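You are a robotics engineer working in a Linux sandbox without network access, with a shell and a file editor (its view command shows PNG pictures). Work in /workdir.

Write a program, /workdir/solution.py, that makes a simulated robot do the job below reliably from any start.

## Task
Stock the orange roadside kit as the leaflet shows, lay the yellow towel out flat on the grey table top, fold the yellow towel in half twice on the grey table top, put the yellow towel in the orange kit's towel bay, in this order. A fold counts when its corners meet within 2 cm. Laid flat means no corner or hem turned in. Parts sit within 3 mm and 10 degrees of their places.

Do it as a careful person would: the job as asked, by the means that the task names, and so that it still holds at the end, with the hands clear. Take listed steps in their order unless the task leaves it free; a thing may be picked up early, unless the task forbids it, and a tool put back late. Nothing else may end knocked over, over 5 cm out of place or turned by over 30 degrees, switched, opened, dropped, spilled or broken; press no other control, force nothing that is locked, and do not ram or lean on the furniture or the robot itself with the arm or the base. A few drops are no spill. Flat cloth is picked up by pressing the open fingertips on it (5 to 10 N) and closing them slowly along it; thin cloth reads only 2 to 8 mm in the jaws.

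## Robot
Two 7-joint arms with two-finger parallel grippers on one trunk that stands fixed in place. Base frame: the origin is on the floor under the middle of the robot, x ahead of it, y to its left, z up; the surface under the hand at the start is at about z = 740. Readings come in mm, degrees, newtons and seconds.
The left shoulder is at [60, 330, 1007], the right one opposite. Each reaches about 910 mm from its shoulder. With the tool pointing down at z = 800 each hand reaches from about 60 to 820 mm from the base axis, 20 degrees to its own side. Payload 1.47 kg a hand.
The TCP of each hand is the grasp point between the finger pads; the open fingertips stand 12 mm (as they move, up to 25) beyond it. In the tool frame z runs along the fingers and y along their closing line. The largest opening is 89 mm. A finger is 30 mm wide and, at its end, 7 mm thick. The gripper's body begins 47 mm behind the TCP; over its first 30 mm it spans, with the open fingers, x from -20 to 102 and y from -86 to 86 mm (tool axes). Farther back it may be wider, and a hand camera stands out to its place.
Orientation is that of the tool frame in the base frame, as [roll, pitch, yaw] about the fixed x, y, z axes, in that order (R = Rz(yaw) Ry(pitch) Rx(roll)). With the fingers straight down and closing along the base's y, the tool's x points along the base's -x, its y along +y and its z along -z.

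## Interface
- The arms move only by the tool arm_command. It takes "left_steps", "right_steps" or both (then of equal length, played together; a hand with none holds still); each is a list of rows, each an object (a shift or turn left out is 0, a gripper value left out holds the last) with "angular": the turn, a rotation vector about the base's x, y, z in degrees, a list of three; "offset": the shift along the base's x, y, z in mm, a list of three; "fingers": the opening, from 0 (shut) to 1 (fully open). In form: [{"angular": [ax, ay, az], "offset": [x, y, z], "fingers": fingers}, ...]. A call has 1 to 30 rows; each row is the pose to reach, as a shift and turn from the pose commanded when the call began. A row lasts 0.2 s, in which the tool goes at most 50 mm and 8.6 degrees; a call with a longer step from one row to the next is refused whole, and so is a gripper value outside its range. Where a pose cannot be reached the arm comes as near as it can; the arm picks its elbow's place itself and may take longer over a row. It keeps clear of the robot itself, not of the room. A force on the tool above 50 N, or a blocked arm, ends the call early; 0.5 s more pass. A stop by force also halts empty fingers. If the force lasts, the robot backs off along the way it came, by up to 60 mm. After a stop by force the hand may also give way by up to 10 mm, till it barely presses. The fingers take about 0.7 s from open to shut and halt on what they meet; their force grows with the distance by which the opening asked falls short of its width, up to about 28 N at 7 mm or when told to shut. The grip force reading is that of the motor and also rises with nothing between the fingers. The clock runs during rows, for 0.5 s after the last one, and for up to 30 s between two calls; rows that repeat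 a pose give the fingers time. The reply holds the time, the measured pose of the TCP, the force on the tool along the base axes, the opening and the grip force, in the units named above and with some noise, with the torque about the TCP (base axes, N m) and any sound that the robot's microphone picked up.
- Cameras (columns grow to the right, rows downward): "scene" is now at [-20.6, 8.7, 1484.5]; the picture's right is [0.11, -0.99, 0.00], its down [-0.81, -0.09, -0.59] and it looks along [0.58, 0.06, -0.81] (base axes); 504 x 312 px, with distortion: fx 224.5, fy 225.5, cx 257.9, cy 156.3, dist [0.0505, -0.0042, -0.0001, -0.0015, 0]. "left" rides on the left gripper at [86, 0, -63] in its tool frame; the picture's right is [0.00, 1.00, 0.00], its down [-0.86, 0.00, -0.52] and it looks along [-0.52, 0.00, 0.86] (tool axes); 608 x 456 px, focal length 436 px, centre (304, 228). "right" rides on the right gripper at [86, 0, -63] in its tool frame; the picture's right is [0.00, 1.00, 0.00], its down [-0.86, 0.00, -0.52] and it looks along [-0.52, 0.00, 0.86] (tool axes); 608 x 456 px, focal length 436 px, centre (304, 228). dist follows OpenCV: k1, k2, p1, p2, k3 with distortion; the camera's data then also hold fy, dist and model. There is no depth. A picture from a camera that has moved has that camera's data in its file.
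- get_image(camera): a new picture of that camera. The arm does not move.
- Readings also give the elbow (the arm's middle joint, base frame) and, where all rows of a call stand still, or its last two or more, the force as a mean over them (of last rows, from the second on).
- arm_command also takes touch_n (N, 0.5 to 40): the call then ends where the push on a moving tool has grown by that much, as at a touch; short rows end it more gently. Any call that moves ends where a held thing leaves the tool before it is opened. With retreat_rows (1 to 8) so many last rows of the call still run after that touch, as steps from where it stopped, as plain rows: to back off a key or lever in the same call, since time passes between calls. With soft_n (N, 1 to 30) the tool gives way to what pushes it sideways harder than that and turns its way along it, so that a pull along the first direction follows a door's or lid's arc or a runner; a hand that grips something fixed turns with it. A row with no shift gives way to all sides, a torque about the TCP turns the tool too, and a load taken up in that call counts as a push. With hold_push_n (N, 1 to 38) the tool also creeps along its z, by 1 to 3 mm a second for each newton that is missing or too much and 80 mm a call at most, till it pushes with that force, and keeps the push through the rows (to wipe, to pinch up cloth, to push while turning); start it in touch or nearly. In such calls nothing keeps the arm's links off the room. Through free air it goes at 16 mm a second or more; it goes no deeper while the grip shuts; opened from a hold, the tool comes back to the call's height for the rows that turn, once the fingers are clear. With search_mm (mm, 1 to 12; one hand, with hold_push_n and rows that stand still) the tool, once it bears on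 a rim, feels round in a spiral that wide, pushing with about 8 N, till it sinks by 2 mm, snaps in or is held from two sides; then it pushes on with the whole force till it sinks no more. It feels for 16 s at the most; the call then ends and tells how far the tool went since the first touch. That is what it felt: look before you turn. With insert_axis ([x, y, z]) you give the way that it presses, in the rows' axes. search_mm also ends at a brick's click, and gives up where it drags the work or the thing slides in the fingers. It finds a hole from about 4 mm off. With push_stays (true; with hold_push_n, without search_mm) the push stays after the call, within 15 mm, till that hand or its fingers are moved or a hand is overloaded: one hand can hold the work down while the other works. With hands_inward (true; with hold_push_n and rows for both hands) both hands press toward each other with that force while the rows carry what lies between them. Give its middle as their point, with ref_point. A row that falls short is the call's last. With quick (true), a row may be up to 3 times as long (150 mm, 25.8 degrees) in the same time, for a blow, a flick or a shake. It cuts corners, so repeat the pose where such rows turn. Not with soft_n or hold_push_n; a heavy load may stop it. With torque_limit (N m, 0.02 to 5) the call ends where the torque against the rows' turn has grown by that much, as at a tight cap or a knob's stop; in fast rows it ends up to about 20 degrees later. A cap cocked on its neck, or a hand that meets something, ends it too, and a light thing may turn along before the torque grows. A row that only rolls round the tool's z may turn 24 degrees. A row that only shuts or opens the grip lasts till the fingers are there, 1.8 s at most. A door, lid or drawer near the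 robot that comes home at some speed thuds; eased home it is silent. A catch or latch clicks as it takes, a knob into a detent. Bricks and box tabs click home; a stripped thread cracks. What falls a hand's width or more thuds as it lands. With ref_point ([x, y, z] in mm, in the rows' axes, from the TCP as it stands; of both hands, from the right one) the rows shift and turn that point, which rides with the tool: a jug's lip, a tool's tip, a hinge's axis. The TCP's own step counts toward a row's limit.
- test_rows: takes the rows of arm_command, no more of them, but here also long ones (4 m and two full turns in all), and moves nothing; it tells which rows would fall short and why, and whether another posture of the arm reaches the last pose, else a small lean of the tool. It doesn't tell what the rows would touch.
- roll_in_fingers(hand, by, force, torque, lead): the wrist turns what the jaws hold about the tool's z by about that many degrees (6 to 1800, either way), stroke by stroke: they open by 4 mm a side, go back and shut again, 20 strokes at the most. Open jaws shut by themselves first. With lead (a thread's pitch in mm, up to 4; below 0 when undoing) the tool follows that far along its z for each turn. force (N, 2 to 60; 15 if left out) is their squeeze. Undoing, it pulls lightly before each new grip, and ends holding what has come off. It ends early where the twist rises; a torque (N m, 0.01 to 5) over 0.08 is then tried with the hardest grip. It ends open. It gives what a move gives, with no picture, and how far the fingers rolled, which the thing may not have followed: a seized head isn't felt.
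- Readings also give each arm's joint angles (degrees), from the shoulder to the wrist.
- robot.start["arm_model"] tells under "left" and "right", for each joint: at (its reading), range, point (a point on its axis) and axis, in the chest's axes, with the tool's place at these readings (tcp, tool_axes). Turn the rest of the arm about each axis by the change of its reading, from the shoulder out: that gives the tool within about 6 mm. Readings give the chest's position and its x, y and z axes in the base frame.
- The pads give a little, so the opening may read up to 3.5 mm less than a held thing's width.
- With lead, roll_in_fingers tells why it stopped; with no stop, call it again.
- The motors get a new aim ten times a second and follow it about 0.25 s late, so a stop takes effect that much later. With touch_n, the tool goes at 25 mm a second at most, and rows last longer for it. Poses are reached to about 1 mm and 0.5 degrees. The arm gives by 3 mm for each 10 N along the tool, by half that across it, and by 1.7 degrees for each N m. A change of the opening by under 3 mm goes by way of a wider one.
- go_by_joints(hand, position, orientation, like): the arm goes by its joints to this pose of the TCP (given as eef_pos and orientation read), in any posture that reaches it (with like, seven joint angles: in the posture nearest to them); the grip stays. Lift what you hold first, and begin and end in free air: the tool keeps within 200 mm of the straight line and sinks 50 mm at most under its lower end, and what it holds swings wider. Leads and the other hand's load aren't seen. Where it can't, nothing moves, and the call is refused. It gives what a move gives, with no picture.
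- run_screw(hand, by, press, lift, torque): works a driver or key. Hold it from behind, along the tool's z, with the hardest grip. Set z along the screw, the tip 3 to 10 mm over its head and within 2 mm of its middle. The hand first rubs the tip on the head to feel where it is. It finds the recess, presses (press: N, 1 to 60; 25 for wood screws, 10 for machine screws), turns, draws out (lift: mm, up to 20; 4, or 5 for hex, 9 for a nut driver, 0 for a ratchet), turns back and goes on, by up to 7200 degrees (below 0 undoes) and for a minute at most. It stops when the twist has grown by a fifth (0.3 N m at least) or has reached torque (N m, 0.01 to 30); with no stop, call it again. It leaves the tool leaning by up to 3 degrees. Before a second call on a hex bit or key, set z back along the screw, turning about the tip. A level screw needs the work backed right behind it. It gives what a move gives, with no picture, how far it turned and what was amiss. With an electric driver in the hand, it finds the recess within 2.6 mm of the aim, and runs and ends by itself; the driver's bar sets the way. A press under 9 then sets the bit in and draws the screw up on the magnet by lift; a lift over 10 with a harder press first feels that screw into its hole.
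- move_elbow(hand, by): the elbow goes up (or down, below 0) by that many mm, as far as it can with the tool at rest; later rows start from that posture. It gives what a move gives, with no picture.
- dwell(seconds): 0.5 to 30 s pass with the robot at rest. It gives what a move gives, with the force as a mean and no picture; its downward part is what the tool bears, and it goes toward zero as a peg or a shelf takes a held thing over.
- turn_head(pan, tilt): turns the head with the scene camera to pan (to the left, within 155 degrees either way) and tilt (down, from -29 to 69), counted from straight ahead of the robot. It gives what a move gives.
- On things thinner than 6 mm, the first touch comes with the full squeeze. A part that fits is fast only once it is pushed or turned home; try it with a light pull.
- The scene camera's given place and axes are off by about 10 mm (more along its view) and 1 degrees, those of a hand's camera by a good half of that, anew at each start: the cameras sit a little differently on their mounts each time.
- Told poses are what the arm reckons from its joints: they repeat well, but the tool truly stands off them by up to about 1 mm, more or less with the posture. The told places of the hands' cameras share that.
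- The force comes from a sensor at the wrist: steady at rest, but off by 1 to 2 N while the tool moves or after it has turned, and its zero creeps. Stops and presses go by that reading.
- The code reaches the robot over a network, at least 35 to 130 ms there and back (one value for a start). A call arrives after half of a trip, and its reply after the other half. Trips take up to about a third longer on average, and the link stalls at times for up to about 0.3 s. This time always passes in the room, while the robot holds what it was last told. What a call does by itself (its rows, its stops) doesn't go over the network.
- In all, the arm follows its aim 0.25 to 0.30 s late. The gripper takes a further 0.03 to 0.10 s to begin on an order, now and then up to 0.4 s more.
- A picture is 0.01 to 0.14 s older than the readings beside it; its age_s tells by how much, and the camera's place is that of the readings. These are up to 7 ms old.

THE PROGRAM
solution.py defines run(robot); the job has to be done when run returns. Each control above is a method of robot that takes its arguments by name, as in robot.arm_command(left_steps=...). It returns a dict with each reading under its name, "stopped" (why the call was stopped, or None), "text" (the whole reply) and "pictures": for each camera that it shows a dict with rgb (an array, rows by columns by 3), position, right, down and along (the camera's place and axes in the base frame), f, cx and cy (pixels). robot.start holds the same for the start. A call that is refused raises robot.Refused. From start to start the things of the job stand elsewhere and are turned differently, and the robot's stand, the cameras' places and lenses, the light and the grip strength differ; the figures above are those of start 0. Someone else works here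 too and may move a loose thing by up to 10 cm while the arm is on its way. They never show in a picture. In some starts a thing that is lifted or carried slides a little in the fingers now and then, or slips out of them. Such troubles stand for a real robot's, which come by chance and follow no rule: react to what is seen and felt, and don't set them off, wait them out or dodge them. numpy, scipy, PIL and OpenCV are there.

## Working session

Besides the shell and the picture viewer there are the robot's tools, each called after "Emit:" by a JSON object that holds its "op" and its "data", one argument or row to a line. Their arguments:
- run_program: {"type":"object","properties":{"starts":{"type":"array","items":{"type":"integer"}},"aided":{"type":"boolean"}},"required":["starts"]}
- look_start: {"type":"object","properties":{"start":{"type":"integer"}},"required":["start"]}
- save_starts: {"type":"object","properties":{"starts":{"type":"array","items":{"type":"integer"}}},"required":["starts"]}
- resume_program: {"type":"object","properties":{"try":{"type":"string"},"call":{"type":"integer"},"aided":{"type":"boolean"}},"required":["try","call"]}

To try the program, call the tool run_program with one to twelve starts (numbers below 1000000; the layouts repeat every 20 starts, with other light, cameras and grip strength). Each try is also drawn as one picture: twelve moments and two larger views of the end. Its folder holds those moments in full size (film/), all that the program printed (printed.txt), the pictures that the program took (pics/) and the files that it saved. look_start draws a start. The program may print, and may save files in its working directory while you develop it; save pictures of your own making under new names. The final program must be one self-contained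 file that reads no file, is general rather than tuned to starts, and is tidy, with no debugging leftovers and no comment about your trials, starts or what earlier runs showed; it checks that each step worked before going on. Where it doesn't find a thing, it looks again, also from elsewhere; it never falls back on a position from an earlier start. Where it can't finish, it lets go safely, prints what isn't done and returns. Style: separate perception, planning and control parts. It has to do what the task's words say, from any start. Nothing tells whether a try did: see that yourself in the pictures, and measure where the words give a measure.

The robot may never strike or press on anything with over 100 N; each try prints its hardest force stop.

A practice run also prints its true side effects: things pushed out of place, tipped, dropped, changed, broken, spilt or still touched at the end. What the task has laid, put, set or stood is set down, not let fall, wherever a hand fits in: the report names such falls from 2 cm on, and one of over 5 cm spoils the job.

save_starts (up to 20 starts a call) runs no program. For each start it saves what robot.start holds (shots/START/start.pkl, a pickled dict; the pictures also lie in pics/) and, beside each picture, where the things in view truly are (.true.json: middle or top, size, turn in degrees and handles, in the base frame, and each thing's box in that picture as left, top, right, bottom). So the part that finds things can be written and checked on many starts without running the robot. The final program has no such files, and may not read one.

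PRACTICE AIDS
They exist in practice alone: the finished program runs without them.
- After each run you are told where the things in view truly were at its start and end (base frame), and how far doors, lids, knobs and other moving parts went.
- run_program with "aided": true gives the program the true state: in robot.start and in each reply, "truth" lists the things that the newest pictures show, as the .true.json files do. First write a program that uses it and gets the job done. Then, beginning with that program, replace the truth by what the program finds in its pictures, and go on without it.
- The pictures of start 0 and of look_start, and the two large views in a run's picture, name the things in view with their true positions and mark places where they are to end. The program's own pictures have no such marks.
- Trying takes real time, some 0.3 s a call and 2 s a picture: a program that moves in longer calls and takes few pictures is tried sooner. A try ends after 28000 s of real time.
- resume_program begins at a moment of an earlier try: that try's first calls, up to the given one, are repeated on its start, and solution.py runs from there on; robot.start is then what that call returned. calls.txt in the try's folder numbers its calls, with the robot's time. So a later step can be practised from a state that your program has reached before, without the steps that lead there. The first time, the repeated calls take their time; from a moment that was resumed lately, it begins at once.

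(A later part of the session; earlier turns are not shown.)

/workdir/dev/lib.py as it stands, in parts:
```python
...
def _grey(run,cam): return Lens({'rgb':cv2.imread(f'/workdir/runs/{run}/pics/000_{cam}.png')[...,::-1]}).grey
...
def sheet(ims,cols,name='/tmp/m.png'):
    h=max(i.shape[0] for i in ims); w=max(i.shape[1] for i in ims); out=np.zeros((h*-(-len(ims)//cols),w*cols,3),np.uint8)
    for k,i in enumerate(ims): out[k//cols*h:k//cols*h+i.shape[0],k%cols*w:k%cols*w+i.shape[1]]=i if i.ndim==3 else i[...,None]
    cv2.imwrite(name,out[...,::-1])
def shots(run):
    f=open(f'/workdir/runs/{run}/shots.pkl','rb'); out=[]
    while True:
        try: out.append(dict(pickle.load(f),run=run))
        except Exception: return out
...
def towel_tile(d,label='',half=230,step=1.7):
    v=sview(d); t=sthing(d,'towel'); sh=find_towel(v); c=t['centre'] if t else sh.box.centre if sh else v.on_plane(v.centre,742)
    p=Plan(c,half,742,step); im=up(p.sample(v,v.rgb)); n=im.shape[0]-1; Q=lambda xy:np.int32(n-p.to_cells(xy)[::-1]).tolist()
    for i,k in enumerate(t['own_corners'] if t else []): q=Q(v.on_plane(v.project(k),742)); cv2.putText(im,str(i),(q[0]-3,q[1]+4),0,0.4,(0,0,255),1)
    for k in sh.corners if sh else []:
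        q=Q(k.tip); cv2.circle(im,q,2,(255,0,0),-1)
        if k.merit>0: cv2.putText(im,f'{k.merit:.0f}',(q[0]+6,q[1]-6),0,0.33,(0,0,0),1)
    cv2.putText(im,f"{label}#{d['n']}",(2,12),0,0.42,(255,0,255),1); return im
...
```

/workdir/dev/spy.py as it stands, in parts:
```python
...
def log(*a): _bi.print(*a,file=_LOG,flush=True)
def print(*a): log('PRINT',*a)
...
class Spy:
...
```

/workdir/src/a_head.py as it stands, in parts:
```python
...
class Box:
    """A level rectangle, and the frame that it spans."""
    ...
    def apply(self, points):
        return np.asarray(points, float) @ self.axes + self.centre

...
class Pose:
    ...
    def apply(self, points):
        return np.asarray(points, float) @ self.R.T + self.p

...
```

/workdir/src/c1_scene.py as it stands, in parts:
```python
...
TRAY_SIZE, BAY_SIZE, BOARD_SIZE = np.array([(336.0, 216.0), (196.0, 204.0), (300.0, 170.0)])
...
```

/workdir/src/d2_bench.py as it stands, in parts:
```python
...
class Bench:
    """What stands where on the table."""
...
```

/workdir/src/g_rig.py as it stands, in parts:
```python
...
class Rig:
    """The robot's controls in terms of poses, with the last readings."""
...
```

```bash
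cd /workdir && for r in $(ls runs | cut -c1-3 | sort -u | tail -19); do python3 dev/cl.py $r 2>/dev/null | grep "p62\|F2" | sed -e 's/STOP#[0-9]*([^)]*)//g; s/ p52.*FLAT/ FLAT/; s/  */ /g' | sed "s/^/$r /" | cut -c1-230; done; python3 dev/pl.py 039_start152 525 538 | cut -c1-150
```

```text
027 10: p50(l4.4,r3.0)! p62(l4.8,r4.8) p50(l5.2,r8.1)! p84(l4.1,r7.0)! 297.0s/532
031 6: V1 FLAT@95 1.0 p50(l2.4,r2.8) F1 [0,3][0,-1] p62(l4.0,r7.2) F2 <12> dx5 dy11 dz4 p80(l4.0) ST <25> dx8 dy24 dz4 283.4s/806
031 10: V0 FLAT@100 1.0 p50(l3.0,r3.0) F1 [0,-7][-5,-2] p62(l4.4,r3.7) F2 <19> dx13 dy14 dz4 p80(l3.7) ST <27> dx9 dy26 dz7 282.8s/812
031 30: V3 FLAT@99 1.0 p50(l2.9,r3.2) F1 [-2,-5][-7,-2] p62(l4.9,r2.3)! p62(l4.3,r9.5)! p62(l3.6,r4.3) F2 <25> dx19 dy12 dz23 p80(l3.6) ST <32> dx11 dy31 dz12 384.3s/1093
031 35: V0 FLAT@124 0.97 p50(l2.7,r2.7) F1 [-3,4][-2,-2] p62(l5.1,r5.9) F2 <14> dx6 dy13 dz4 p80(l4.3) ST <26> dx6 dy25 dz5 349.9s/1062
039 147: [Setback: the bearing does not go into it] [Setback: the fingers met something besid] FLAT@538 1.0 p50(l2.7,r2.7) F1 [-2,-1][-3,2] p62(l3.6,r7.1) F2 <10> dx5 dy8 dz4 p44(l5.2) ST <9> dx6 dy5 dz4 [The job is done.] 1059.6s
039 152: [Setback: the wheel nut does not sit in i] FLAT@505 1.0 p50(l3.2,r2.7) F1 [-2,-5][-2,-2] p62(l2.7,r2.4)! p62(l2.7,r13.5)! [Setback: a pinch has rumpled the towel.] [TIMEUP] 1101.6s/2129
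039 158: [Setback: the wheel nut does not sit in i] FLAT@540 1.0 p50(l2.8,r2.8) F1 [-2,-2][1,-2] p62(l2.8,r2.3)! p62(l4.4,r6.0) [TIMEUP] 1101.7s/2187
  # 525 go_ 982.5 1695 r p[379.7,-519.9,1040.5] F[0.8,-0.7,0.8] w21.6  
  # 526 arm 985.4 1699 l p[514.2,98.7,911.1] F[1.6,1.1,-0.7] w62.1 r p[388.9,-120.6,909.9] F[2.7,-2.1,1.9] w61.6  
  # 527 arm 988.0 1703 l p[514.8,-9.3,849.6] F[1.5,1.2,-0.6] w62.1 r p[388.9,-10.5,850.0] F[2.6,-1.9,1.9] w61.6  
  # 528 arm 989.9 1706 l p[514.8,-9.2,771.0] F[1.4,0.9,-0.8] w62.1 r p[388.6,-11.0,770.9] F[2.7,-1.7,2.3] w61.6  
  # 529 arm 991.6 1714 l p[514.8,-9.3,762.7] F[1.3,1.8,1.0] w62.1 r p[389.5,-10.7,763.8] F[2.0,-2.1,4.6] w62.1  
  # 530 arm 992.9 1721 l p[515.7,-10.5,762.2] F[-0.5,3.0,11.1] w63.2 r p[389.7,-10.2,762.9] F[1.4,-3.7,10.0] w62.9 hold_=10.8  
  # 531 arm 993.9 1728 l p[515.7,-10.5,762.2] F[-0.6,2.9,11.2] w63.2 r p[389.7,-10.0,762.8] F[0.9,-3.4,12.1] w62.9 hold_=10.8  
  # 532 arm 995.0 1736 l p[515.6,-11.2,762.0] F[0.4,1.9,10.5] w63.2 r p[389.7,-10.1,762.9] F[1.4,-3.2,10.7] w62.4 hold_=10.7  
  # 533 arm 996.4 1746 l p[516.7,-11.8,765.1] F[0.9,2.3,13.7] w45.9 r p[391.3,-8.2,765.7] F[1.3,-2.8,15.5] w46.4 hold_=10.7  
  # 534 arm 997.8 1756 l p[516.9,-11.9,766.9] F[1.6,1.7,14.4] w29.2 r p[391.8,-8.8,767.5] F[3.1,-3.1,14.0] w30.0 hold_=10.7  
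  # 535 arm 999.2 1765 l p[516.1,-12.9,767.0] F[0.4,1.4,13.6] w14.9 r p[391.8,-8.6,767.9] F[3.8,-2.8,12.7] w14.3 hold_=10.7  
  # 536 arm 1004.9 1805 l p[515.6,-12.5,766.7] F[0.6,0.3,12.6] w5.9 r p[391.6,-8.0,767.5] F[3.7,-2.4,12.3] w4.1  
  # 537 arm 1006.5 1817 l p[514.2,-9.2,777.8] F[1.3,1.0,-0.5] w2.7 r p[389.0,-10.3,781.4] F[2.7,-2.1,2.1] w2.4  
PINCH (62, 46, 31, 15) {'left': ([514.1, -10.1], 0, 2.7), 'right': ([389.1, -10.6], 180, 2.4)} BAD
>> unpinch
  # 538 arm 1008.0 1825 l p[514.4,-9.2,776.9] F[1.5,1.1,-0.7] w2.7 r p[389.2,-10.2,776.7] F[2.8,-2.2,2.0] w2.4  
```

```bash
cd /workdir && cat > dev/rs.py <<'E'
"rs.py RUN : prints code for resumed(robot) -> rig, bench"
exec(open('/workdir/dev/lib.py').read())
import re
run=sys.argv[1]; D=shots(run); L={d['cam']:(np.array(d['lens']).tolist(),np.array(d['grey'] if 'grey' in d else _grey(run,d['cam'])).tolist()) for d in D}
m=re.findall(r'tray \[(.*?)\] (\S+) board \[(.*?)\] (\S+) leaf \[(.*?)\] (\S+)',open(f'/workdir/runs/{run}/log.txt').read())
if m: m=m[-1]; B=[([float(x) for x in m[i].split()],float(m[i+1])) for i in(0,2,4)]
else:
    import json
    T=[t for f in glob.glob(f'/workdir/shots/{int(run.split("start")[1])%20}/pics/*.true.json') for t in (lambda j:j if isinstance(j,list) else j.get('things',j))(json.load(open(f)))]+[t for d in D for t in d['truth'] or []]
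    g=lambda n:(lambda t:Box(np.array(t['centre'][:2]),t['yaw']+90))(next(t for t in T if t['name'].endswith(n))); l=g('leaflet')
    B=[(b.centre.tolist(),b.yaw) for b in(g('tray'),g('board'),Box(l.apply([-96.5,0]),l.yaw))]
print(f'''
def resumed(robot):
    rig=Rig(Spy(robot))
    for c,(e,g) in {L}.items(): rig.lens[c].error=np.array(e); rig.lens[c].grey=np.float32(g)
    return rig,Bench(*[Box(np.array(c),y,s) for (c,y),s in zip({B},(TRAY_SIZE,BOARD_SIZE,(0,0)))])
''')
E
python3 dev/rs.py 031_start30 | tee /tmp/rs.py | cut -c1-300; grep -E "^<+ fold:1" runs/031_start*/log.txt; cat > /tmp/t.py <<'E'
exec(open('/workdir/dev/lib.py').read())
T=[]
for s,a in((152,500),(158,535),(151,470)):
    T+=[towel_tile(d,str(s),half=215,step=1.9) for d in shots(f'039_start{s}') if d['n']>a and any('look' in x for x in d['stack'])]
sheet(T,6)
E
python3 /tmp/t.py; python3 dev/ga.py 039
```

```text
def resumed(robot):
    rig=Rig(Spy(robot))
    for c,(e,g) in {'scene': ([0.0, 0.0, 0.0, 0.0, 0.0, 0.0], [-0.11541271209716797, -0.09384918212890625]), 'left': ([-6.837680645256904, -4.783021199909648, 12.425157603945673, 0.7307374642055257, 0.15655621657747393, -0.05302494749217711], [-0.1054384708404541, -0.11101961135864258]), 'right': ([
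    return rig,Bench(*[Box(np.array(c),y,s) for (c,y),s in zip([([472.0, 255.0], 0.0), ([460.0, -355.0], 0.0), ([684.5146974174082, -173.68415722119786], 1.0)],(TRAY_SIZE,BOARD_SIZE,(0,0)))])

runs/031_start10/log.txt:< fold:1 @ 120 
runs/031_start26/log.txt:< fold:1 @ 213 
runs/031_start30/log.txt:< fold:1 @ 119 
runs/031_start35/log.txt:< fold:1 @ 146 
runs/031_start6/log.txt:< fold:1 @ 115 
147 F l:c3 7/22 w2.3 r:c1 39/17 w2.3  S300  Fz['0.3', '0.1'] -> #512 0.64 sides ['01:231', '12:296', '23:221', '30:151'] [1 1 1 1]
147 - l:c2 34/20 w3.1 r:c1 39/20 w2.3  S258  Fz['-0.1', '0.0'] -> #538 1.0 sides ['01:293', '12:295', '23:291', '30:294'] [4 1 1 1]
151 F l:c0 13/47 w2.8 r:c2 31/3 w2.8  S289  Fz['0.1', '7.1'] -> #532 0.44 sides ['01:249', '12:209', '23:243', '30:239'] [22  5  1  2]
151 - l:c3 36/19 w4.0 r:c2 13/44 w3.2  S215  Fz['0.2', '0.7'] -> #563 0.45 sides ['01:281', '12:242', '23:255', '30:287'] [17  3  2  1]
151 - l:c1 25/17 w4.0 r:c0 43/11 w4.8  S214  Fz['1.9', '1.0'] -> #590 0.41 sides ['01:199', '12:222', '23:219', '30:209'] [ 2 15 14  1]
151 - l:c1 17/8 w13.6 r:c0 33/13 w3.2  S209  Fz['-0.2', '1.2'] -> #638 0.48 sides ['01:209', '12:179', '23:220', '30:264'] [ 1 26  3  1]
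152 F l:c2 37/20 w3.2 r:c1 39/19 w2.4  S251  Fz['-0.1', '0.2'] -> #480 0.9 sides ['01:220', '12:295', '23:222', '30:291'] [1 5 2 5]
152 - l:c3 36/17 w2.4 r:c0 38/19 w3.2  S257  Fz['0.2', '0.2'] -> #505 1.0 sides ['01:289', '12:295', '23:296', '30:296'] [1 2 1 4]
158 F l:c3 32/9 w3.7 r:c0 35/20 w2.3  S231  Fz['0.1', '0.1'] -> #514 0.58 sides ['01:199', '12:294', '23:136', '30:232'] [1 1 1 2]
158 - l:c2 40/19 w2.8 r:c1 37/20 w2.3  S254  Fz['0.1', '0.3'] -> #540 1.0 sides ['01:294', '12:295', '23:294', '30:296'] [1 1 1 1]
```

View /tmp/m.png

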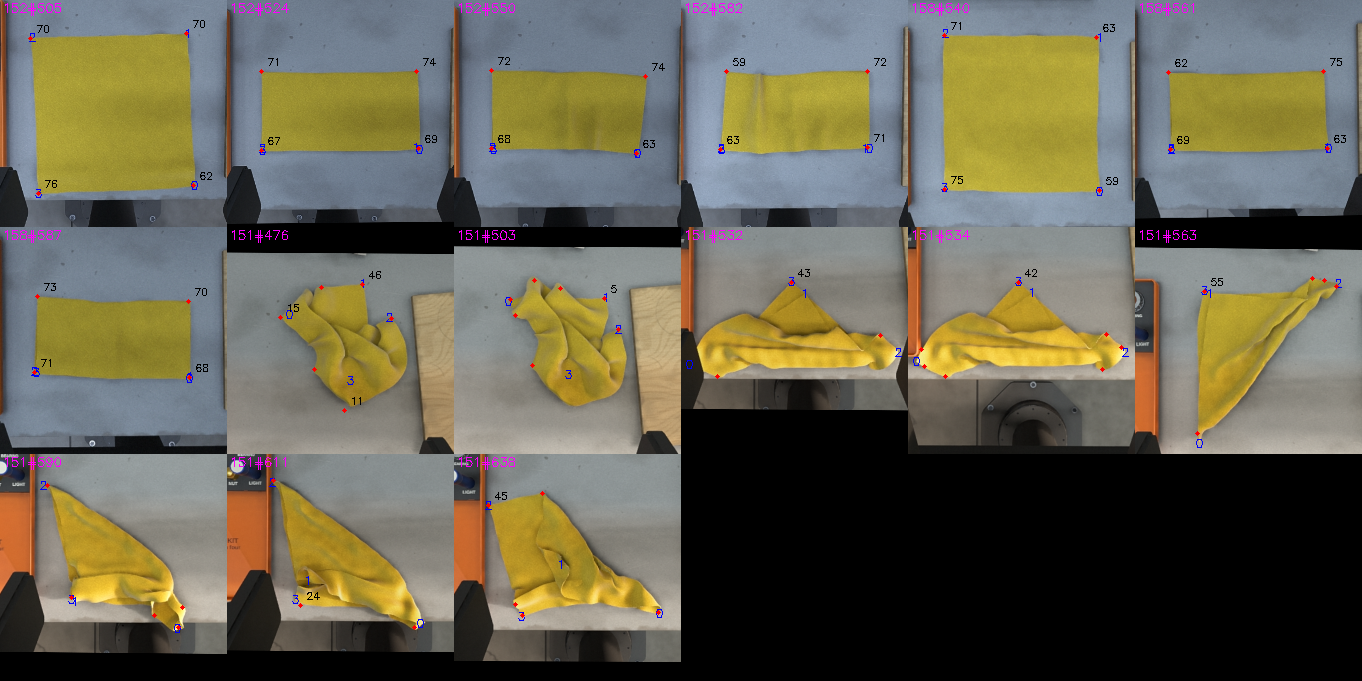

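```bash
cd /workdir && grep -E "# (578|579|580|581) " runs/039_start147/log.txt | sed 's/ [FM]\[[^]]*\]//g' | cut -c1-260; grep -n -i "variant\|getcwd" dev/*.py | head -5
```

```text
  # 578 arm 1017.7 1944 l p[428.7,145.0,772.0] w3.6 o[138.2,0.1,0.0] j[-77,75,70,143,-64,32,43] r p[303.3,145.5,771.5] w6.7 o[-141.6,1.9,-179.8] j[51,63,33,61,-38,102,-94]  
  # 579 arm 1018.7 1952 l p[428.9,144.9,772.0] w21.6 o[138.2,0.1,0.0] j[-76,75,70,143,-64,32,43] r p[304.1,145.4,772.2] w22.1 o[-141.6,1.9,180.0] j[51,63,33,60,-38,102,-94]  
  # 580 arm 1020.0 1958 l p[428.4,172.4,801.6] w21.6 o[138.2,-0.1,0.2] j[-85,79,77,144,-62,40,41] r p[301.6,172.4,804.3] w22.1 o[-141.9,1.7,180.0] j[57,67,32,44,-38,111,-98] STOP stopped in row 4 (left hand): the arm was blocked (arm near the other arm); the c
  # 581 arm 1021.6 1961 l p[427.8,261.7,920.1] w21.6 o[138.2,-0.1,0.2] j[-101,80,100,141,-41,63,32] r p[304.6,80.2,918.9] w22.1 o[-141.9,1.8,179.9] j[40,39,39,79,-32,108,-97]  {'stops so far': 1}
dev/c1.py:7:    k=int(robot.start['pictures']['scene']['rgb'].sum())%4; log('VARIANT',k)
dev/c1.py:8:    variant(k)
dev/cl.py:11:        if l.startswith('VARIANT'): out.append('V'+l.split()[1])
```

```bash
cd /workdir && ls src dev && wc -l src/*.py && cat src/a_head.py src/f2_towelplan.py
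```

```text
dev:
av.py
base0.py
c1.py
cal004.pkl
cl.py
ct.py
e1.py
e2.py
e3.py
e4.py
e5.py
e6.py
e7.py
e8.py
e9.py
ed.py
exp.py
ga.py
gv.py
lg.sh
lib.py
lim.py
mk.sh
mkexp.sh
mont.py
pl.py
pt.py
pv.py
r10.py
rs.py
spy.py
st.py
tmpconst.py
tp.py
tpl.py
truth.py
ts.py
ts2.py
tv.py

src:
a_head.py
b_camera.py
c1_scene.py
c2_parts.py
d1_towelsee.py
d2_bench.py
e_reach.py
f0_bench.py
f1_partplan.py
f2_towelplan.py
g_rig.py
h_stock.py
i_towel.py
j_job.py
   133 src/a_head.py
   218 src/b_camera.py
   117 src/c1_scene.py
   277 src/c2_parts.py
   206 src/d1_towelsee.py
    84 src/d2_bench.py
    92 src/e_reach.py
    64 src/f0_bench.py
   156 src/f1_partplan.py
   186 src/f2_towelplan.py
   206 src/g_rig.py
   210 src/h_stock.py
   221 src/i_towel.py
    57 src/j_job.py
  2227 total
"""Stock the roadside kit, then spread, fold and stow the towel.

The file has four parts: geometry, perception (pictures to poses), planning
(poses to hand poses, no robot calls) and control (robot calls and the job).
Lengths are in mm, angles in degrees, forces in N, all in the base frame.
"""
import functools
import itertools
import math
from dataclasses import dataclass, field, replace

import cv2
import numpy as np
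from scipy import ndimage, optimize
from scipy.spatial.transform import Rotation

TABLE_Z = 740.0
HANDS = ("left", "right")
UP = np.array([0.0, 0.0, 1.0])


# =============================================================================
# Geometry
# =============================================================================

def norm(v):
    return float(np.linalg.norm(v))


def unit(v):
    v = np.asarray(v, float)
    return v / max(norm(v), 1e-9)


def wrap(angle, period=360.0):
    return (angle + period / 2) % period - period / 2


def heading(v):
    return math.degrees(math.atan2(v[1], v[0]))


def along(angle):
    return np.array([math.cos(math.radians(angle)), math.sin(math.radians(angle))])


def across(v):
    return np.array([-v[1], v[0]])


def at_height(xy, z):
    return np.array([xy[0], xy[1], z], float)


def angle_between(a, b):
    return math.degrees(math.acos(np.clip(unit(a) @ unit(b), -1, 1)))


def turn(rotvec):
    return Rotation.from_rotvec(np.array(rotvec, float), degrees=True).as_matrix()


def rotvec_of(matrix):
    return Rotation.from_matrix(matrix).as_rotvec(degrees=True)


def turn_onto(a, b):
    """The shortest rotation that takes direction a to direction b."""
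    axis = np.cross(a, b)
    if norm(axis) < 1e-9:
        axis = np.cross(a, [1.0, 0.3, 0.1])
    return turn(unit(axis) * angle_between(a, b))


@dataclass(frozen=True)
class Box:
    """A level rectangle, and the frame that it spans."""
    centre: np.ndarray
    yaw: float
    size: np.ndarray = (0.0, 0.0)

    @property
    def axes(self):
        return np.array([along(self.yaw), along(self.yaw + 90)])

    @property
    def corners(self):
        return self.apply(np.array([(-1, -1), (1, -1), (1, 1), (-1, 1)]) * self.size / 2)

    def apply(self, points):
        return np.asarray(points, float) @ self.axes + self.centre

    def local(self, points):
        return (np.asarray(points, float)[..., :2] - self.centre) @ self.axes.T


def grid_over(box, step):
    ticks = [np.linspace(-side / 2, side / 2, 2 * round(side / step / 2) + 1) for side in box.size]
    return box.apply(list(itertools.product(*ticks)))


def outside_by(polygon, xy):
    """Distance from a polygon's outline, negative inside."""
    return -cv2.pointPolygonTest(np.float32(polygon), (float(xy[0]), float(xy[1])), True)


@dataclass(frozen=True)
class Pose:
    p: np.ndarray
    R: np.ndarray

    def shifted(self, offset):
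        return Pose(self.p + offset, self.R)

    def raised(self, z):
        return Pose(at_height(self.p, z), self.R)

    def apply(self, points):
        return np.asarray(points, float) @ self.R.T + self.p

    def local(self, points):
        return (np.asarray(points, float) - self.p) @ self.R


def tool_axes(yaw, tilt=0.0):
    """Fingers down with the camera on the side `yaw`; `tilt` swings the fingers to that side."""
    return turn([0, 0, yaw]) @ turn([0, -tilt, 0]) @ np.diag([1.0, -1.0, -1.0])


def tool_yaw(R):
    return math.degrees(math.atan2(R[0, 1], -R[1, 1]))


# =============================================================================
# Planning: the towel
# =============================================================================

@dataclass(frozen=True)
class Pinch:
    """The openings through which the pressed fingertips gather cloth, and the widths of a good grip."""
    openings: tuple
    widths: tuple
    push: float = 10.0


@dataclass(frozen=True)
class Grip:
    spot: np.ndarray
    yaw: float


CORNER_PINCH = Pinch((52, 39, 26, 13), (1.3, 18.0))
HEM_PINCH = Pinch((50, 37, 25, 12), (1.4, 3.6))
STRIP_PINCH = Pinch((62, 46, 31, 15), (3.5, 9.0))
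CREASE_SCOOP = Pinch((44, 33, 22, 12), (2.2, 12.0))
WIPE_PUSH, WIPE_OPENING = 3.0, 12.0

# A stroke is a list of (way along the table, height of the TCP above it, lean of the wrist along the way).
LAY = ((-150, 290, 0), (-120, 258, 0), (-70, 238, 0), (40, 115, 0), (96, 50, 0), (86, 34, 0), (104, 34, 0))
FIRST_FOLD = ((-120, 170, 0), (-95, 140, 0), (-40, 122, 0), (65, 33, 35))
SECOND_FOLD = ((-150, 155, 0), (-135, 132, 0), (-60, 118, 10), (10, 90, 30), (60, 55, 42), (110, 32, 42))
ASIDE = ((-110, 440, 0), (-110, 380, 0), (100, 34, 0))
STOW = ((-170, 60, 30), (-60, 60, 30), (66, 40, 30))


def stroke(grips, origin, way, points):
    """Hand poses for a stroke; the grips give each hand's offset from the line, and its yaw."""
    return {hand: [leaned(hand, Pose(at_height(origin + grip.spot + along(way) * run, TABLE_Z + height),
                                     turn(at_height(along(way + 90) * lean, 0)) @ tool_axes(grip.yaw)))
                   for run, height, lean in points]
            for hand, grip in grips.items()}


def hanging_path(grips, middle, way):
    """Hand poses that lift two grips and swing them side by side, to where a laying stroke begins."""
    frame, hang = grip_frame(grips), middle + along(way) * LAY[0][0]
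    paths = {hand: [] for hand in grips}
    for share, height in ((0, 110), (0.33, 220), (0.67, 300), (1, 335)):
        stage = Box(frame.centre + (hang - frame.centre) * share, frame.yaw * (1 - share))
        for hand, grip in in_frame(grips, frame).items():
            pose = Pose(at_height(stage.apply(grip.spot), TABLE_Z + height), tool_axes(stage.yaw + grip.yaw))
            paths[hand].append(leaned(hand, pose))
    return paths


def aside_path(hand, grip, sheet, bench):
    """Hand poses that lift the whole towel by one grip, and trail it down along the freest lane of the table."""
    taken = np.r_[sheet.outline[:, 1], bench.tray.corners[:, 1], [part.centre[1] for part in bench.parts]]
    lane = max(np.arange(bench.board.centre[1], bench.tray.corners[:, 1].min(), 10),
               key=lambda y: min(np.abs(taken - y).min(), 70) - abs(y - bench.middle[1]) / 12)
    lift = stroke({hand: Grip(sheet.box.centre, grip.yaw)}, 0.0, 0, ((0, 200, 0), (0, ASIDE[0][1], 0)))
    return lift[hand] + stroke({hand: Grip(np.array([bench.middle[0], lane]), 0)}, 0.0, 0, ASIDE)[hand]


def abreast(grips, span):
    return {hand: Grip(np.array([0.0, SIDE[hand] * span / 2]), grip.yaw) for hand, grip in grips.items()}


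def in_frame(grips, box):
    return {hand: Grip(box.local(grip.spot), grip.yaw - box.yaw) for hand, grip in grips.items()}


def apart(grips):
    return cv2.intersectConvexConvex(*(footprint(grip.spot, grip.yaw) for grip in grips.values()))[0] == 0


def can_pinch(hand, grip, bench, opening=52.0):
    pose = Pose(at_height(grip.spot, TABLE_Z + 25), tool_axes(grip.yaw))
    floors = bench.floor(Box(grip.spot, grip.yaw, np.array([36.0, opening + 20])).corners)
    return (posture(hand, pose).slack > 6 and abs(wrist_roll(hand, grip.spot, grip.yaw)) < 165
            and np.ptp(floors) < 1 and clearance(pose, hand_boxes(opening), bench.obstacles()) > 5)


def can_hang(grips, bench):
    """Whether the wrists can roll far enough to bring the hands side by side."""
    for (hand, grip), run in itertools.product(grips.items(), (-150, 150)):
        swing = wrap(azimuth(hand, bench.middle + [run, 120 * SIDE[hand]]) - azimuth(hand, grip.spot))
        if abs(wrist_roll(hand, grip.spot, grip.yaw) - grip_frame(grips).yaw - swing) > 168:
            return False
    return True


def corner_grips(corner, body):
    """Both ways to pinch a corner: along the edge that runs with `body` if it is square, else along its middle."""
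    if 62 < corner.angle < 118 and corner.runs.min() > 35:
        side = along(heading(corner.inward) + 45 * np.sign(across(corner.inward) @ body))
        spot = corner.tip + side * 36 + across(side) * 18 * np.sign(across(side) @ corner.inward)
        spot = spot + corner.inward * (corner.bluntness - 20 if 20 < corner.bluntness < 99 else 0)
    else:
        side, spot = corner.inward, corner.tip + corner.inward * 33
    return [Grip(spot, wrap(heading(side) + way)) for way in (90, -90)]


def hem_likeness(sheet, right, left):
    """How much two corners look like the ends of one hem, with the cloth on one side of them."""
    length, line = norm(left.tip - right.tip), unit(left.tip - right.tip)
    beside = (sheet.outline - right.tip) @ across(line)
    score = np.interp(length, (0, 255, 280, 308, 330), (0, 65, 100, 100, 30)) - 0.6 * min(beside.max(), -beside.min())
    for corner, toward in ((right, line), (left, -line)):
        astray = min(angle_between(edge, toward) for edge in corner.edges)
        score += np.clip(corner.merit, -15, 80) * np.interp(astray, (12, 35), (1.0, 0.5))
    return score


def spreading_grips(sheet, bench, tried):
    """The pair of grips that promises to open the towel most; a pair round a middle already `tried` counts for less."""
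    choices = []
    for right, left in itertools.permutations(sheet.corners, 2):
        line = unit(left.tip - right.tip)
        skew = abs(wrap(heading(line) - 90))
        if skew > 100:
            continue
        body = across(line) * np.sign((sheet.outline.mean(axis=0) - right.tip) @ across(line))
        likeness = hem_likeness(sheet, right, left) - 0.1 * skew
        for pair in itertools.product(corner_grips(left, body), corner_grips(right, body)):
            grips = dict(zip(HANDS, pair))
            repeats = sum(norm(grip_frame(grips).centre - middle) < 45 for middle in tried)
            awkward = sum(max(abs(wrist_roll(hand, grip.spot, grip.yaw)) - 135, 0) / 3
                          - 3 * SIDE[hand] * along(grip.yaw) @ line for hand, grip in grips.items())
            choices.append((likeness - 35 * repeats - awkward, grips))
    for score, grips in sorted(choices, key=lambda choice: -choice[0]):
        if apart(grips) and can_hang(grips, bench) and all(can_pinch(hand, grip, bench) for hand, grip in grips.items()):
            return score, grips
    return -math.inf, None


def drawing_grips(sheet, bench, tried):
    """For a heap: a hand, its grip on the best corner, and that grip drawn out to a corner of the work space."""
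    choices = []
    for corner, hand in itertools.product(sheet.corners, HANDS):
        outward = min((45 * SIDE[hand], 135 * SIDE[hand]), key=lambda way: corner.inward @ along(way))
        swing = wrap(outward - heading(-corner.inward))
        for grip in corner_grips(corner, corner.edges[0]) + corner_grips(corner, corner.edges[1]):
            goal = Grip(Box(bench.middle + along(outward) * 200, swing).apply(grip.spot - corner.tip), grip.yaw + swing)
            if can_pinch(hand, grip, bench) and can_pinch(hand, goal, bench):
                repeats = sum(norm(grip.spot - spot) < 45 for spot in tried)
                awkward = abs(swing) / 4 + abs(wrap(grip.yaw - 90 * SIDE[hand])) / 30
                choices.append((corner.merit - 35 * repeats - awkward, hand, grip, goal))
    return max(choices, key=lambda choice: choice[0])[1:] if choices else None


def wiping_grips(sheet, index, axis, bench):
    """The hand that wipes along a hem into a corner, both hands' first grips, and the wiper's last spot."""
    tip, gap = sheet.box.corners[index], sheet.gaps[index]
    inward = (-np.sign(sheet.box.local(tip))[:, None] * sheet.box.axes)[[axis, 1 - axis]]
    first, last, hold = tip + np.array([(1.5 * gap + 48, 14 + gap / 3), (11, 13), (262, 24)]) @ inward
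    leftward = np.array([0, 1] if axis else [np.sign(tip[1]), 0])
    wiper = "left" if (first - hold) @ leftward > 0 else "right"
    way = heading(inward[0])
    for yaw in sorted((way + 90, way - 90), key=lambda yaw: abs(wrap(yaw))) + [way + 180]:
        for hold_yaw in (way, way + 90, way - 90):
            grips = {wiper: Grip(first, yaw), OTHER[wiper]: Grip(hold, hold_yaw)}
            if (apart(grips) and can_pinch(wiper, Grip(last, yaw), bench, WIPE_OPENING)
                    and all(can_pinch(hand, grip, bench, WIPE_OPENING) for hand, grip in grips.items())):
                return wiper, grips, last
    return None


def grip_frame(grips):
    """The frame whose y runs from the right grip to the left one."""
    right, left = grips["right"].spot, grips["left"].spot
    return Box((right + left) / 2, wrap(heading(left - right) - 90))


def first_fold_grips(box):
    return {hand: Grip(box.apply([0, SIDE[hand] * (box.size[1] / 2 - 16)]), box.yaw + 90 * SIDE[hand]) for hand in HANDS}


def second_fold_grips(box):
    """Left on the crease and right on the hems, as near together as the backs of the hands allow."""
    near = 16 - box.size[0] / 2
    return {"left": Grip(box.apply([near + 125, 0]), box.yaw), "right": Grip(box.apply([near, 0]), box.yaw + 180)}


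def scoop_grip(box):
    """One finger on the folded towel, the other on the table beyond its crease."""
    return {"left": Grip(box.apply([0, box.size[1] / 2 - 6]), box.yaw)}
```

```bash
cd /workdir && cat src/i_towel.py src/j_job.py
```

```text
# =============================================================================
# Control: the towel
# =============================================================================

class Folder:
    """Spreads, folds and stows the towel."""

    def __init__(self, rig, bench):
        self.rig, self.bench = rig, replace(bench, towel=None)

    def look(self, hand, centre, yaw, tilt, distance, z=CLOTH_Z):
        self.rig.travel({hand: viewing(at_height(centre, TABLE_Z), yaw, tilt, distance)}, FULL_OPENING, rest=2)
        return find_towel(self.rig.picture(hand), z)

    def look_at_all(self, centre, distance=480.0, z=CLOTH_Z):
        """The whole outline, sought from other places if it is not where it was left."""
        self.rig.park("right")
        for _ in range(3):
            sheet = self.look("left", centre, 0, 31, distance, z)
            if sheet and sheet.whole:
                return sheet
            if not sheet:
                self.rig.park("left")
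            seen = sheet or find_towel(self.rig.picture("scene"))
            centre, distance = seen.box.centre - [25, 0] if seen else self.bench.middle, 520.0
        if not sheet:
            raise Trouble("the towel is not in sight")
        return sheet

    def hover(self, grips, opening):
        def above(height, apart=0.0):
            return {hand: leaned(hand, Pose(at_height(grip.spot + apart * SIDE[hand], self.bench.floor(grip.spot) + height),
                                            tool_axes(grip.yaw)), 5) for hand, grip in grips.items()}

        close = len(grips) == 2 and grips["left"].spot[1] - grips["right"].spot[1] < 200
        self.rig.travel(above(170, np.array([0.0, 110.0])) if close else above(130), opening)
        if close:
            self.rig.move(above(110))
        self.rig.move(above(tip_length(opening) + 10), speed=28, rest=3)
        self.rig.tare(grips)

    def press(self, hands, opening, push):
        """Set the fingertips down from just above the cloth, until both bear about the same."""
        rig = self.rig
        rig.glide({hand: rig.aim[hand].shifted(-8 * UP) for hand in hands})
        rig.fingers(hands, [opening] * 3, hold_push_n=rig.push_reading(hands, push))
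        for _ in range(4):
            if all(abs(rig.rocking(hand)) < 0.06 and rig.force(hand)[2] > 0.6 * push for hand in hands):
                break
            rig.bear(hands, opening, push, rows=2)

    def pinch(self, grips, how):
        """Gather a ridge, clamp it and lift it a little; tells if all grips are good."""
        rig = self.rig
        self.hover(grips, how.openings[0])
        self.press(grips, how.openings[0], how.push)
        for opening in how.openings[1:]:
            rig.bear(grips, opening, how.push)
        rig.fingers(grips, [0])
        rig.glide({hand: rig.aim[hand].shifted(20 * UP) for hand in grips}, speed=10)
        return all(how.widths[0] < rig.width(hand) < how.widths[1] for hand in grips)

    def unpinch(self, hands, drift=(0.0, 0.0)):
        """Set a ridge down and spread it out with the fingertips, which meanwhile drift to one side."""
        rig = self.rig
        rig.glide({hand: Pose(at_height(rig.aim[hand].p, self.bench.floor(rig.aim[hand].p) + 36),
                              tool_axes(tool_yaw(rig.aim[hand].R))) for hand in hands}, speed=10, rest=3)
        rig.tare(hands)
        rig.glide({hand: rig.aim[hand].shifted(-7 * UP) for hand in hands})
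        rig.fingers(hands, [10])
        rig.bear(hands, 10, 8, rows=2)
        for opening in (28, 46, 58):
            rig.bear(hands, opening, 8, drift=at_height(drift, 0) / 3)
        rig.glide({hand: leaned(hand, rig.aim[hand].raised(TABLE_Z + 140)) for hand in hands}, speed=25)

    def part_hands(self):
        aim = self.rig.aim
        self.rig.glide({hand: leaned(hand, aim[hand].shifted([0, 90 * SIDE[hand], 0]).raised(TABLE_Z + 180))
                        if aim[hand].p[2] < TABLE_Z + 180 else aim[hand] for hand in HANDS})

    def release(self, hands, opening):
        """Open, and draw the fingers off the cloth along their own length."""
        rig = self.rig
        rig.fingers(hands, [opening])
        back = {hand: rig.aim[hand].shifted(-62 * rig.aim[hand].R[:, 2]) for hand in hands}
        rig.glide({hand: [pose, leaned(hand, Pose(at_height(pose.p, TABLE_Z + 150), tool_axes(tool_yaw(pose.R))))]
                   for hand, pose in back.items()}, speed=22)

    def put_down(self):
        """Lower whatever cloth the hands hold onto the table and let go of it."""
        rig = self.rig
        holding = [hand for hand in HANDS if 0.6 < rig.width(hand) < 18]
        if len(holding) == 1:
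            rig.park(OTHER[holding[0]])
        if holding:
            middle = np.mean([rig.pose(hand).p[:2] for hand in holding], axis=0)
            grips = {hand: Grip(rig.pose(hand).p[:2] - middle, tool_yaw(rig.pose(hand).R)) for hand in holding}
            height = max(rig.pose(holding[0]).p[2] - TABLE_Z, 120)
            rig.glide(stroke(grips, self.bench.middle, 0, ((-80, height, 0), (30, 45, 0))), speed=25)
            self.release(holding, 50)

    def move_aside(self):
        """Take the towel off whatever it may cover."""
        sheet = self.look_at_all(self.bench.middle)
        hand, grip, _ = drawing_grips(sheet, self.bench, []) or (None, None, None)
        if not hand:
            raise Trouble("no corner of the towel is within reach")
        self.rig.park(OTHER[hand])
        if self.pinch({hand: grip}, CORNER_PINCH):
            self.rig.move({hand: aside_path(hand, grip, sheet, self.bench)}, speed=18)
        self.unpinch([hand])

    def draw_out(self, hand, grip, goal):
        self.rig.park(OTHER[hand])
        if self.pinch({hand: grip}, CORNER_PINCH):
            self.rig.move({hand: Pose(at_height(goal.spot, TABLE_Z + 55), tool_axes(goal.yaw))}, speed=25)
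            self.unpinch([hand])

    def relay(self, sheet, grips, turn_over):
        """Hang the towel from two grips, draw it taut, and trail it onto the table; gives where the grips end."""
        rig, middle = self.rig, self.bench.middle
        if not self.pinch(grips, CORNER_PINCH):
            self.unpinch(HANDS)
            return grip_frame(grips).centre
        way = 180.0 * ((grip_frame(grips).local(sheet.outline.mean(axis=0))[0] > 0) != turn_over)
        rig.move(hanging_path(grips, middle, way), speed=30, rest=2)
        slack = 340 - norm(rig.aim["left"].p - rig.aim["right"].p)
        rig.glide({hand: rig.aim[hand].shifted([0, SIDE[hand] * slack / 2, 0]) for hand in HANDS}, speed=4, touch_n=2.0)
        if min(rig.width(hand) for hand in HANDS) < 0.6:
            raise Trouble("the towel slipped out of a hand")
        taut = abreast(in_frame(grips, grip_frame(grips)), norm(rig.aim["left"].p - rig.aim["right"].p) - 5)
        rig.move(stroke(taut, middle, way, LAY), speed=25)
        self.unpinch(HANDS, along(way) * 36)
        return middle + along(way) * LAY[-1][0]

    def wipe(self, hand, grips, last):
        """Stroke along a hem with light fingertips while the other hand holds its far end down."""
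        rig = self.rig
        self.hover(grips, WIPE_OPENING)
        self.press([OTHER[hand]], WIPE_OPENING, 12)
        self.press([hand], WIPE_OPENING, WIPE_PUSH)
        rig.shift(hand, at_height(last - grips[hand].spot, 0), speed=7, hold_push_n=rig.push_reading([hand], WIPE_PUSH))
        rig.glide({hand: leaned(hand, rig.aim[hand].raised(TABLE_Z + 130)) for hand in HANDS}, speed=25)
        self.part_hands()

    def smooth(self, sheet):
        """Wipe out the flaws of an open towel, each twice at most; gives the towel as it then lies."""
        wiped = []
        while lies_open(sheet):
            plans = {index: wiping_grips(sheet, index, axis, self.bench) for index, axis in sheet.flaws.items()}
            index = next((index for index in plans if plans[index] and wiped.count(index) < 2), None)
            if index is None:
                break
            self.wipe(*plans[index])
            wiped.append(index)
            sheet = self.look_at_all(self.bench.middle)
        return sheet

    def spread(self):
        """Hang and lay the towel until it is flat; it is turned over where a flap may be tucked under."""
        tried, turn_over = [], True
        for _ in range(10):
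            sheet = self.smooth(self.look_at_all(self.bench.middle))
            if lies_flat(sheet):
                return sheet
            turn_over = turn_over or (lies_open(sheet) and bool(sheet.flaws))
            score, grips = spreading_grips(sheet, self.bench, tried[-2:])
            drawing = drawing_grips(sheet, self.bench, tried[-2:])
            if drawing and (not grips or (sheet.share < 0.45 and score < 100 and not tried)):
                self.draw_out(*drawing)
                tried.append(drawing[1].spot)
            elif grips:
                tried, turn_over = tried[-1:] * (sheet.share < 0.45) + [self.relay(sheet, grips, turn_over)], False
            else:
                raise Trouble("no corner of the towel is within reach")
            self.part_hands()
        raise Trouble("the towel does not lie flat")

    def take(self, sheet, folds, plan_grips, how):
        """Pinch a towel that lies tidily with so many folds; gives it as last seen, and the grips."""
        for _ in range(4):
            grips = plan_grips(sheet.box)
            if not all(can_pinch(hand, grip, self.bench, how.openings[0]) for hand, grip in grips.items()):
                raise Trouble("the towel lies where it cannot be pinched")
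            if self.pinch(grips, how):
                return sheet, grips
            self.unpinch(grips)
            self.part_hands()
            sheet = self.look_at_all(sheet.box.centre)
            if not (lies_folded(sheet, folds) if folds else lies_flat(sheet)):
                raise Trouble("a pinch has rumpled the towel")
        raise Trouble("the towel could not be pinched")

    def fold(self, sheet, folds):
        """Pinch both ends of the middle line, lift until the halves hang together, and lay them down."""
        rig, middle = self.rig, self.bench.middle
        plan_grips, how, origin, way, points = {
            1: (first_fold_grips, HEM_PINCH, middle, 0, FIRST_FOLD),
            2: (second_fold_grips, STRIP_PINCH, middle - [25, 0], 90, SECOND_FOLD)}[folds]
        sheet, grips = self.take(sheet, folds - 1, plan_grips, how)
        rig.move({hand: rig.aim[hand].raised(TABLE_Z + points[0][1]) for hand in HANDS}, speed=25)
        rig.move(stroke(in_frame(grips, sheet.box), origin, way, points[:1]), speed=25, rest=2)
        rig.move(stroke(in_frame(grips, sheet.box), origin, way, points[1:]), speed=20)
        self.release(HANDS, 22)
        self.part_hands()
        sheet = self.look_at_all(origin + along(way) * (points[-1][0] - 60), 430)
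        if not lies_folded(sheet, folds):
            raise Trouble("the corners of a fold do not meet")
        return sheet

    def stow(self, sheet):
        """Scoop up the last crease and draw the towel over the rim into its bay."""
        bay = self.bench.bay
        self.take(sheet, 2, scoop_grip, CREASE_SCOOP)
        self.rig.move(stroke({"left": Grip(np.zeros(2), bay.yaw)}, bay.apply([-6, 0]), bay.yaw + 90, STOW), speed=20)
        self.release(["left"], 22)
        sheet = self.look_at_all(bay.centre, 380, CLOTH_Z + 6)
        if not lies_folded(sheet, 2) or max(outside_by(bay.corners, point) for point in sheet.outline) > 3:
            raise Trouble("the towel does not lie folded in its bay")


# =============================================================================
# Control: the job
# =============================================================================

STEPS = ("stock the kit", "lay the towel out flat", "fold the towel twice", "put the towel in its bay")


class Job:
    """Takes the steps in their order, and starts over from a new survey when one has not worked."""

    def __init__(self, robot):
        self.rig = Rig(robot)
        self.surveyor = Surveyor(self.rig)
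        self.folder = None
        self.done = 0

    def attempt(self):
        bench, empty = self.surveyor.survey()
        self.folder, self.done = Folder(self.rig, bench), 0
        while empty:
            if Stocker(self.rig, bench).stock(empty) == empty:
                self.folder.move_aside()
                raise Trouble(f"no {empty[0].name} is in sight and within reach")
            bench, still_empty = self.surveyor.survey()
            if len(still_empty) >= len(empty):
                raise Trouble("a part does not sit in its hole")
            self.folder, empty = Folder(self.rig, bench), still_empty
        self.done = 1
        sheet = self.folder.spread()
        self.done = 2
        sheet = self.folder.fold(self.folder.fold(sheet, 1), 2)
        self.done = 3
        self.folder.stow(sheet)
        self.done = 4

    def clear_hands(self):
        if self.folder:
            self.folder.put_down()
        for hand in HANDS:
            self.rig.park(hand)


def run(robot):
    job, setbacks = Job(robot), []
    for _ in range(16):
        try:
            job.attempt()
        except (Trouble, robot.Refused) as trouble:
            setbacks.append(str(trouble))
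            print(f"Setback: {trouble}.")
        job.clear_hands()
        if job.done == len(STEPS):
            print("The job is done.")
            return
        if setbacks[-5:].count(setbacks[-1]) == 5:
            break
    print(f"Not done: {', '.join(STEPS[job.done:])}.")
```

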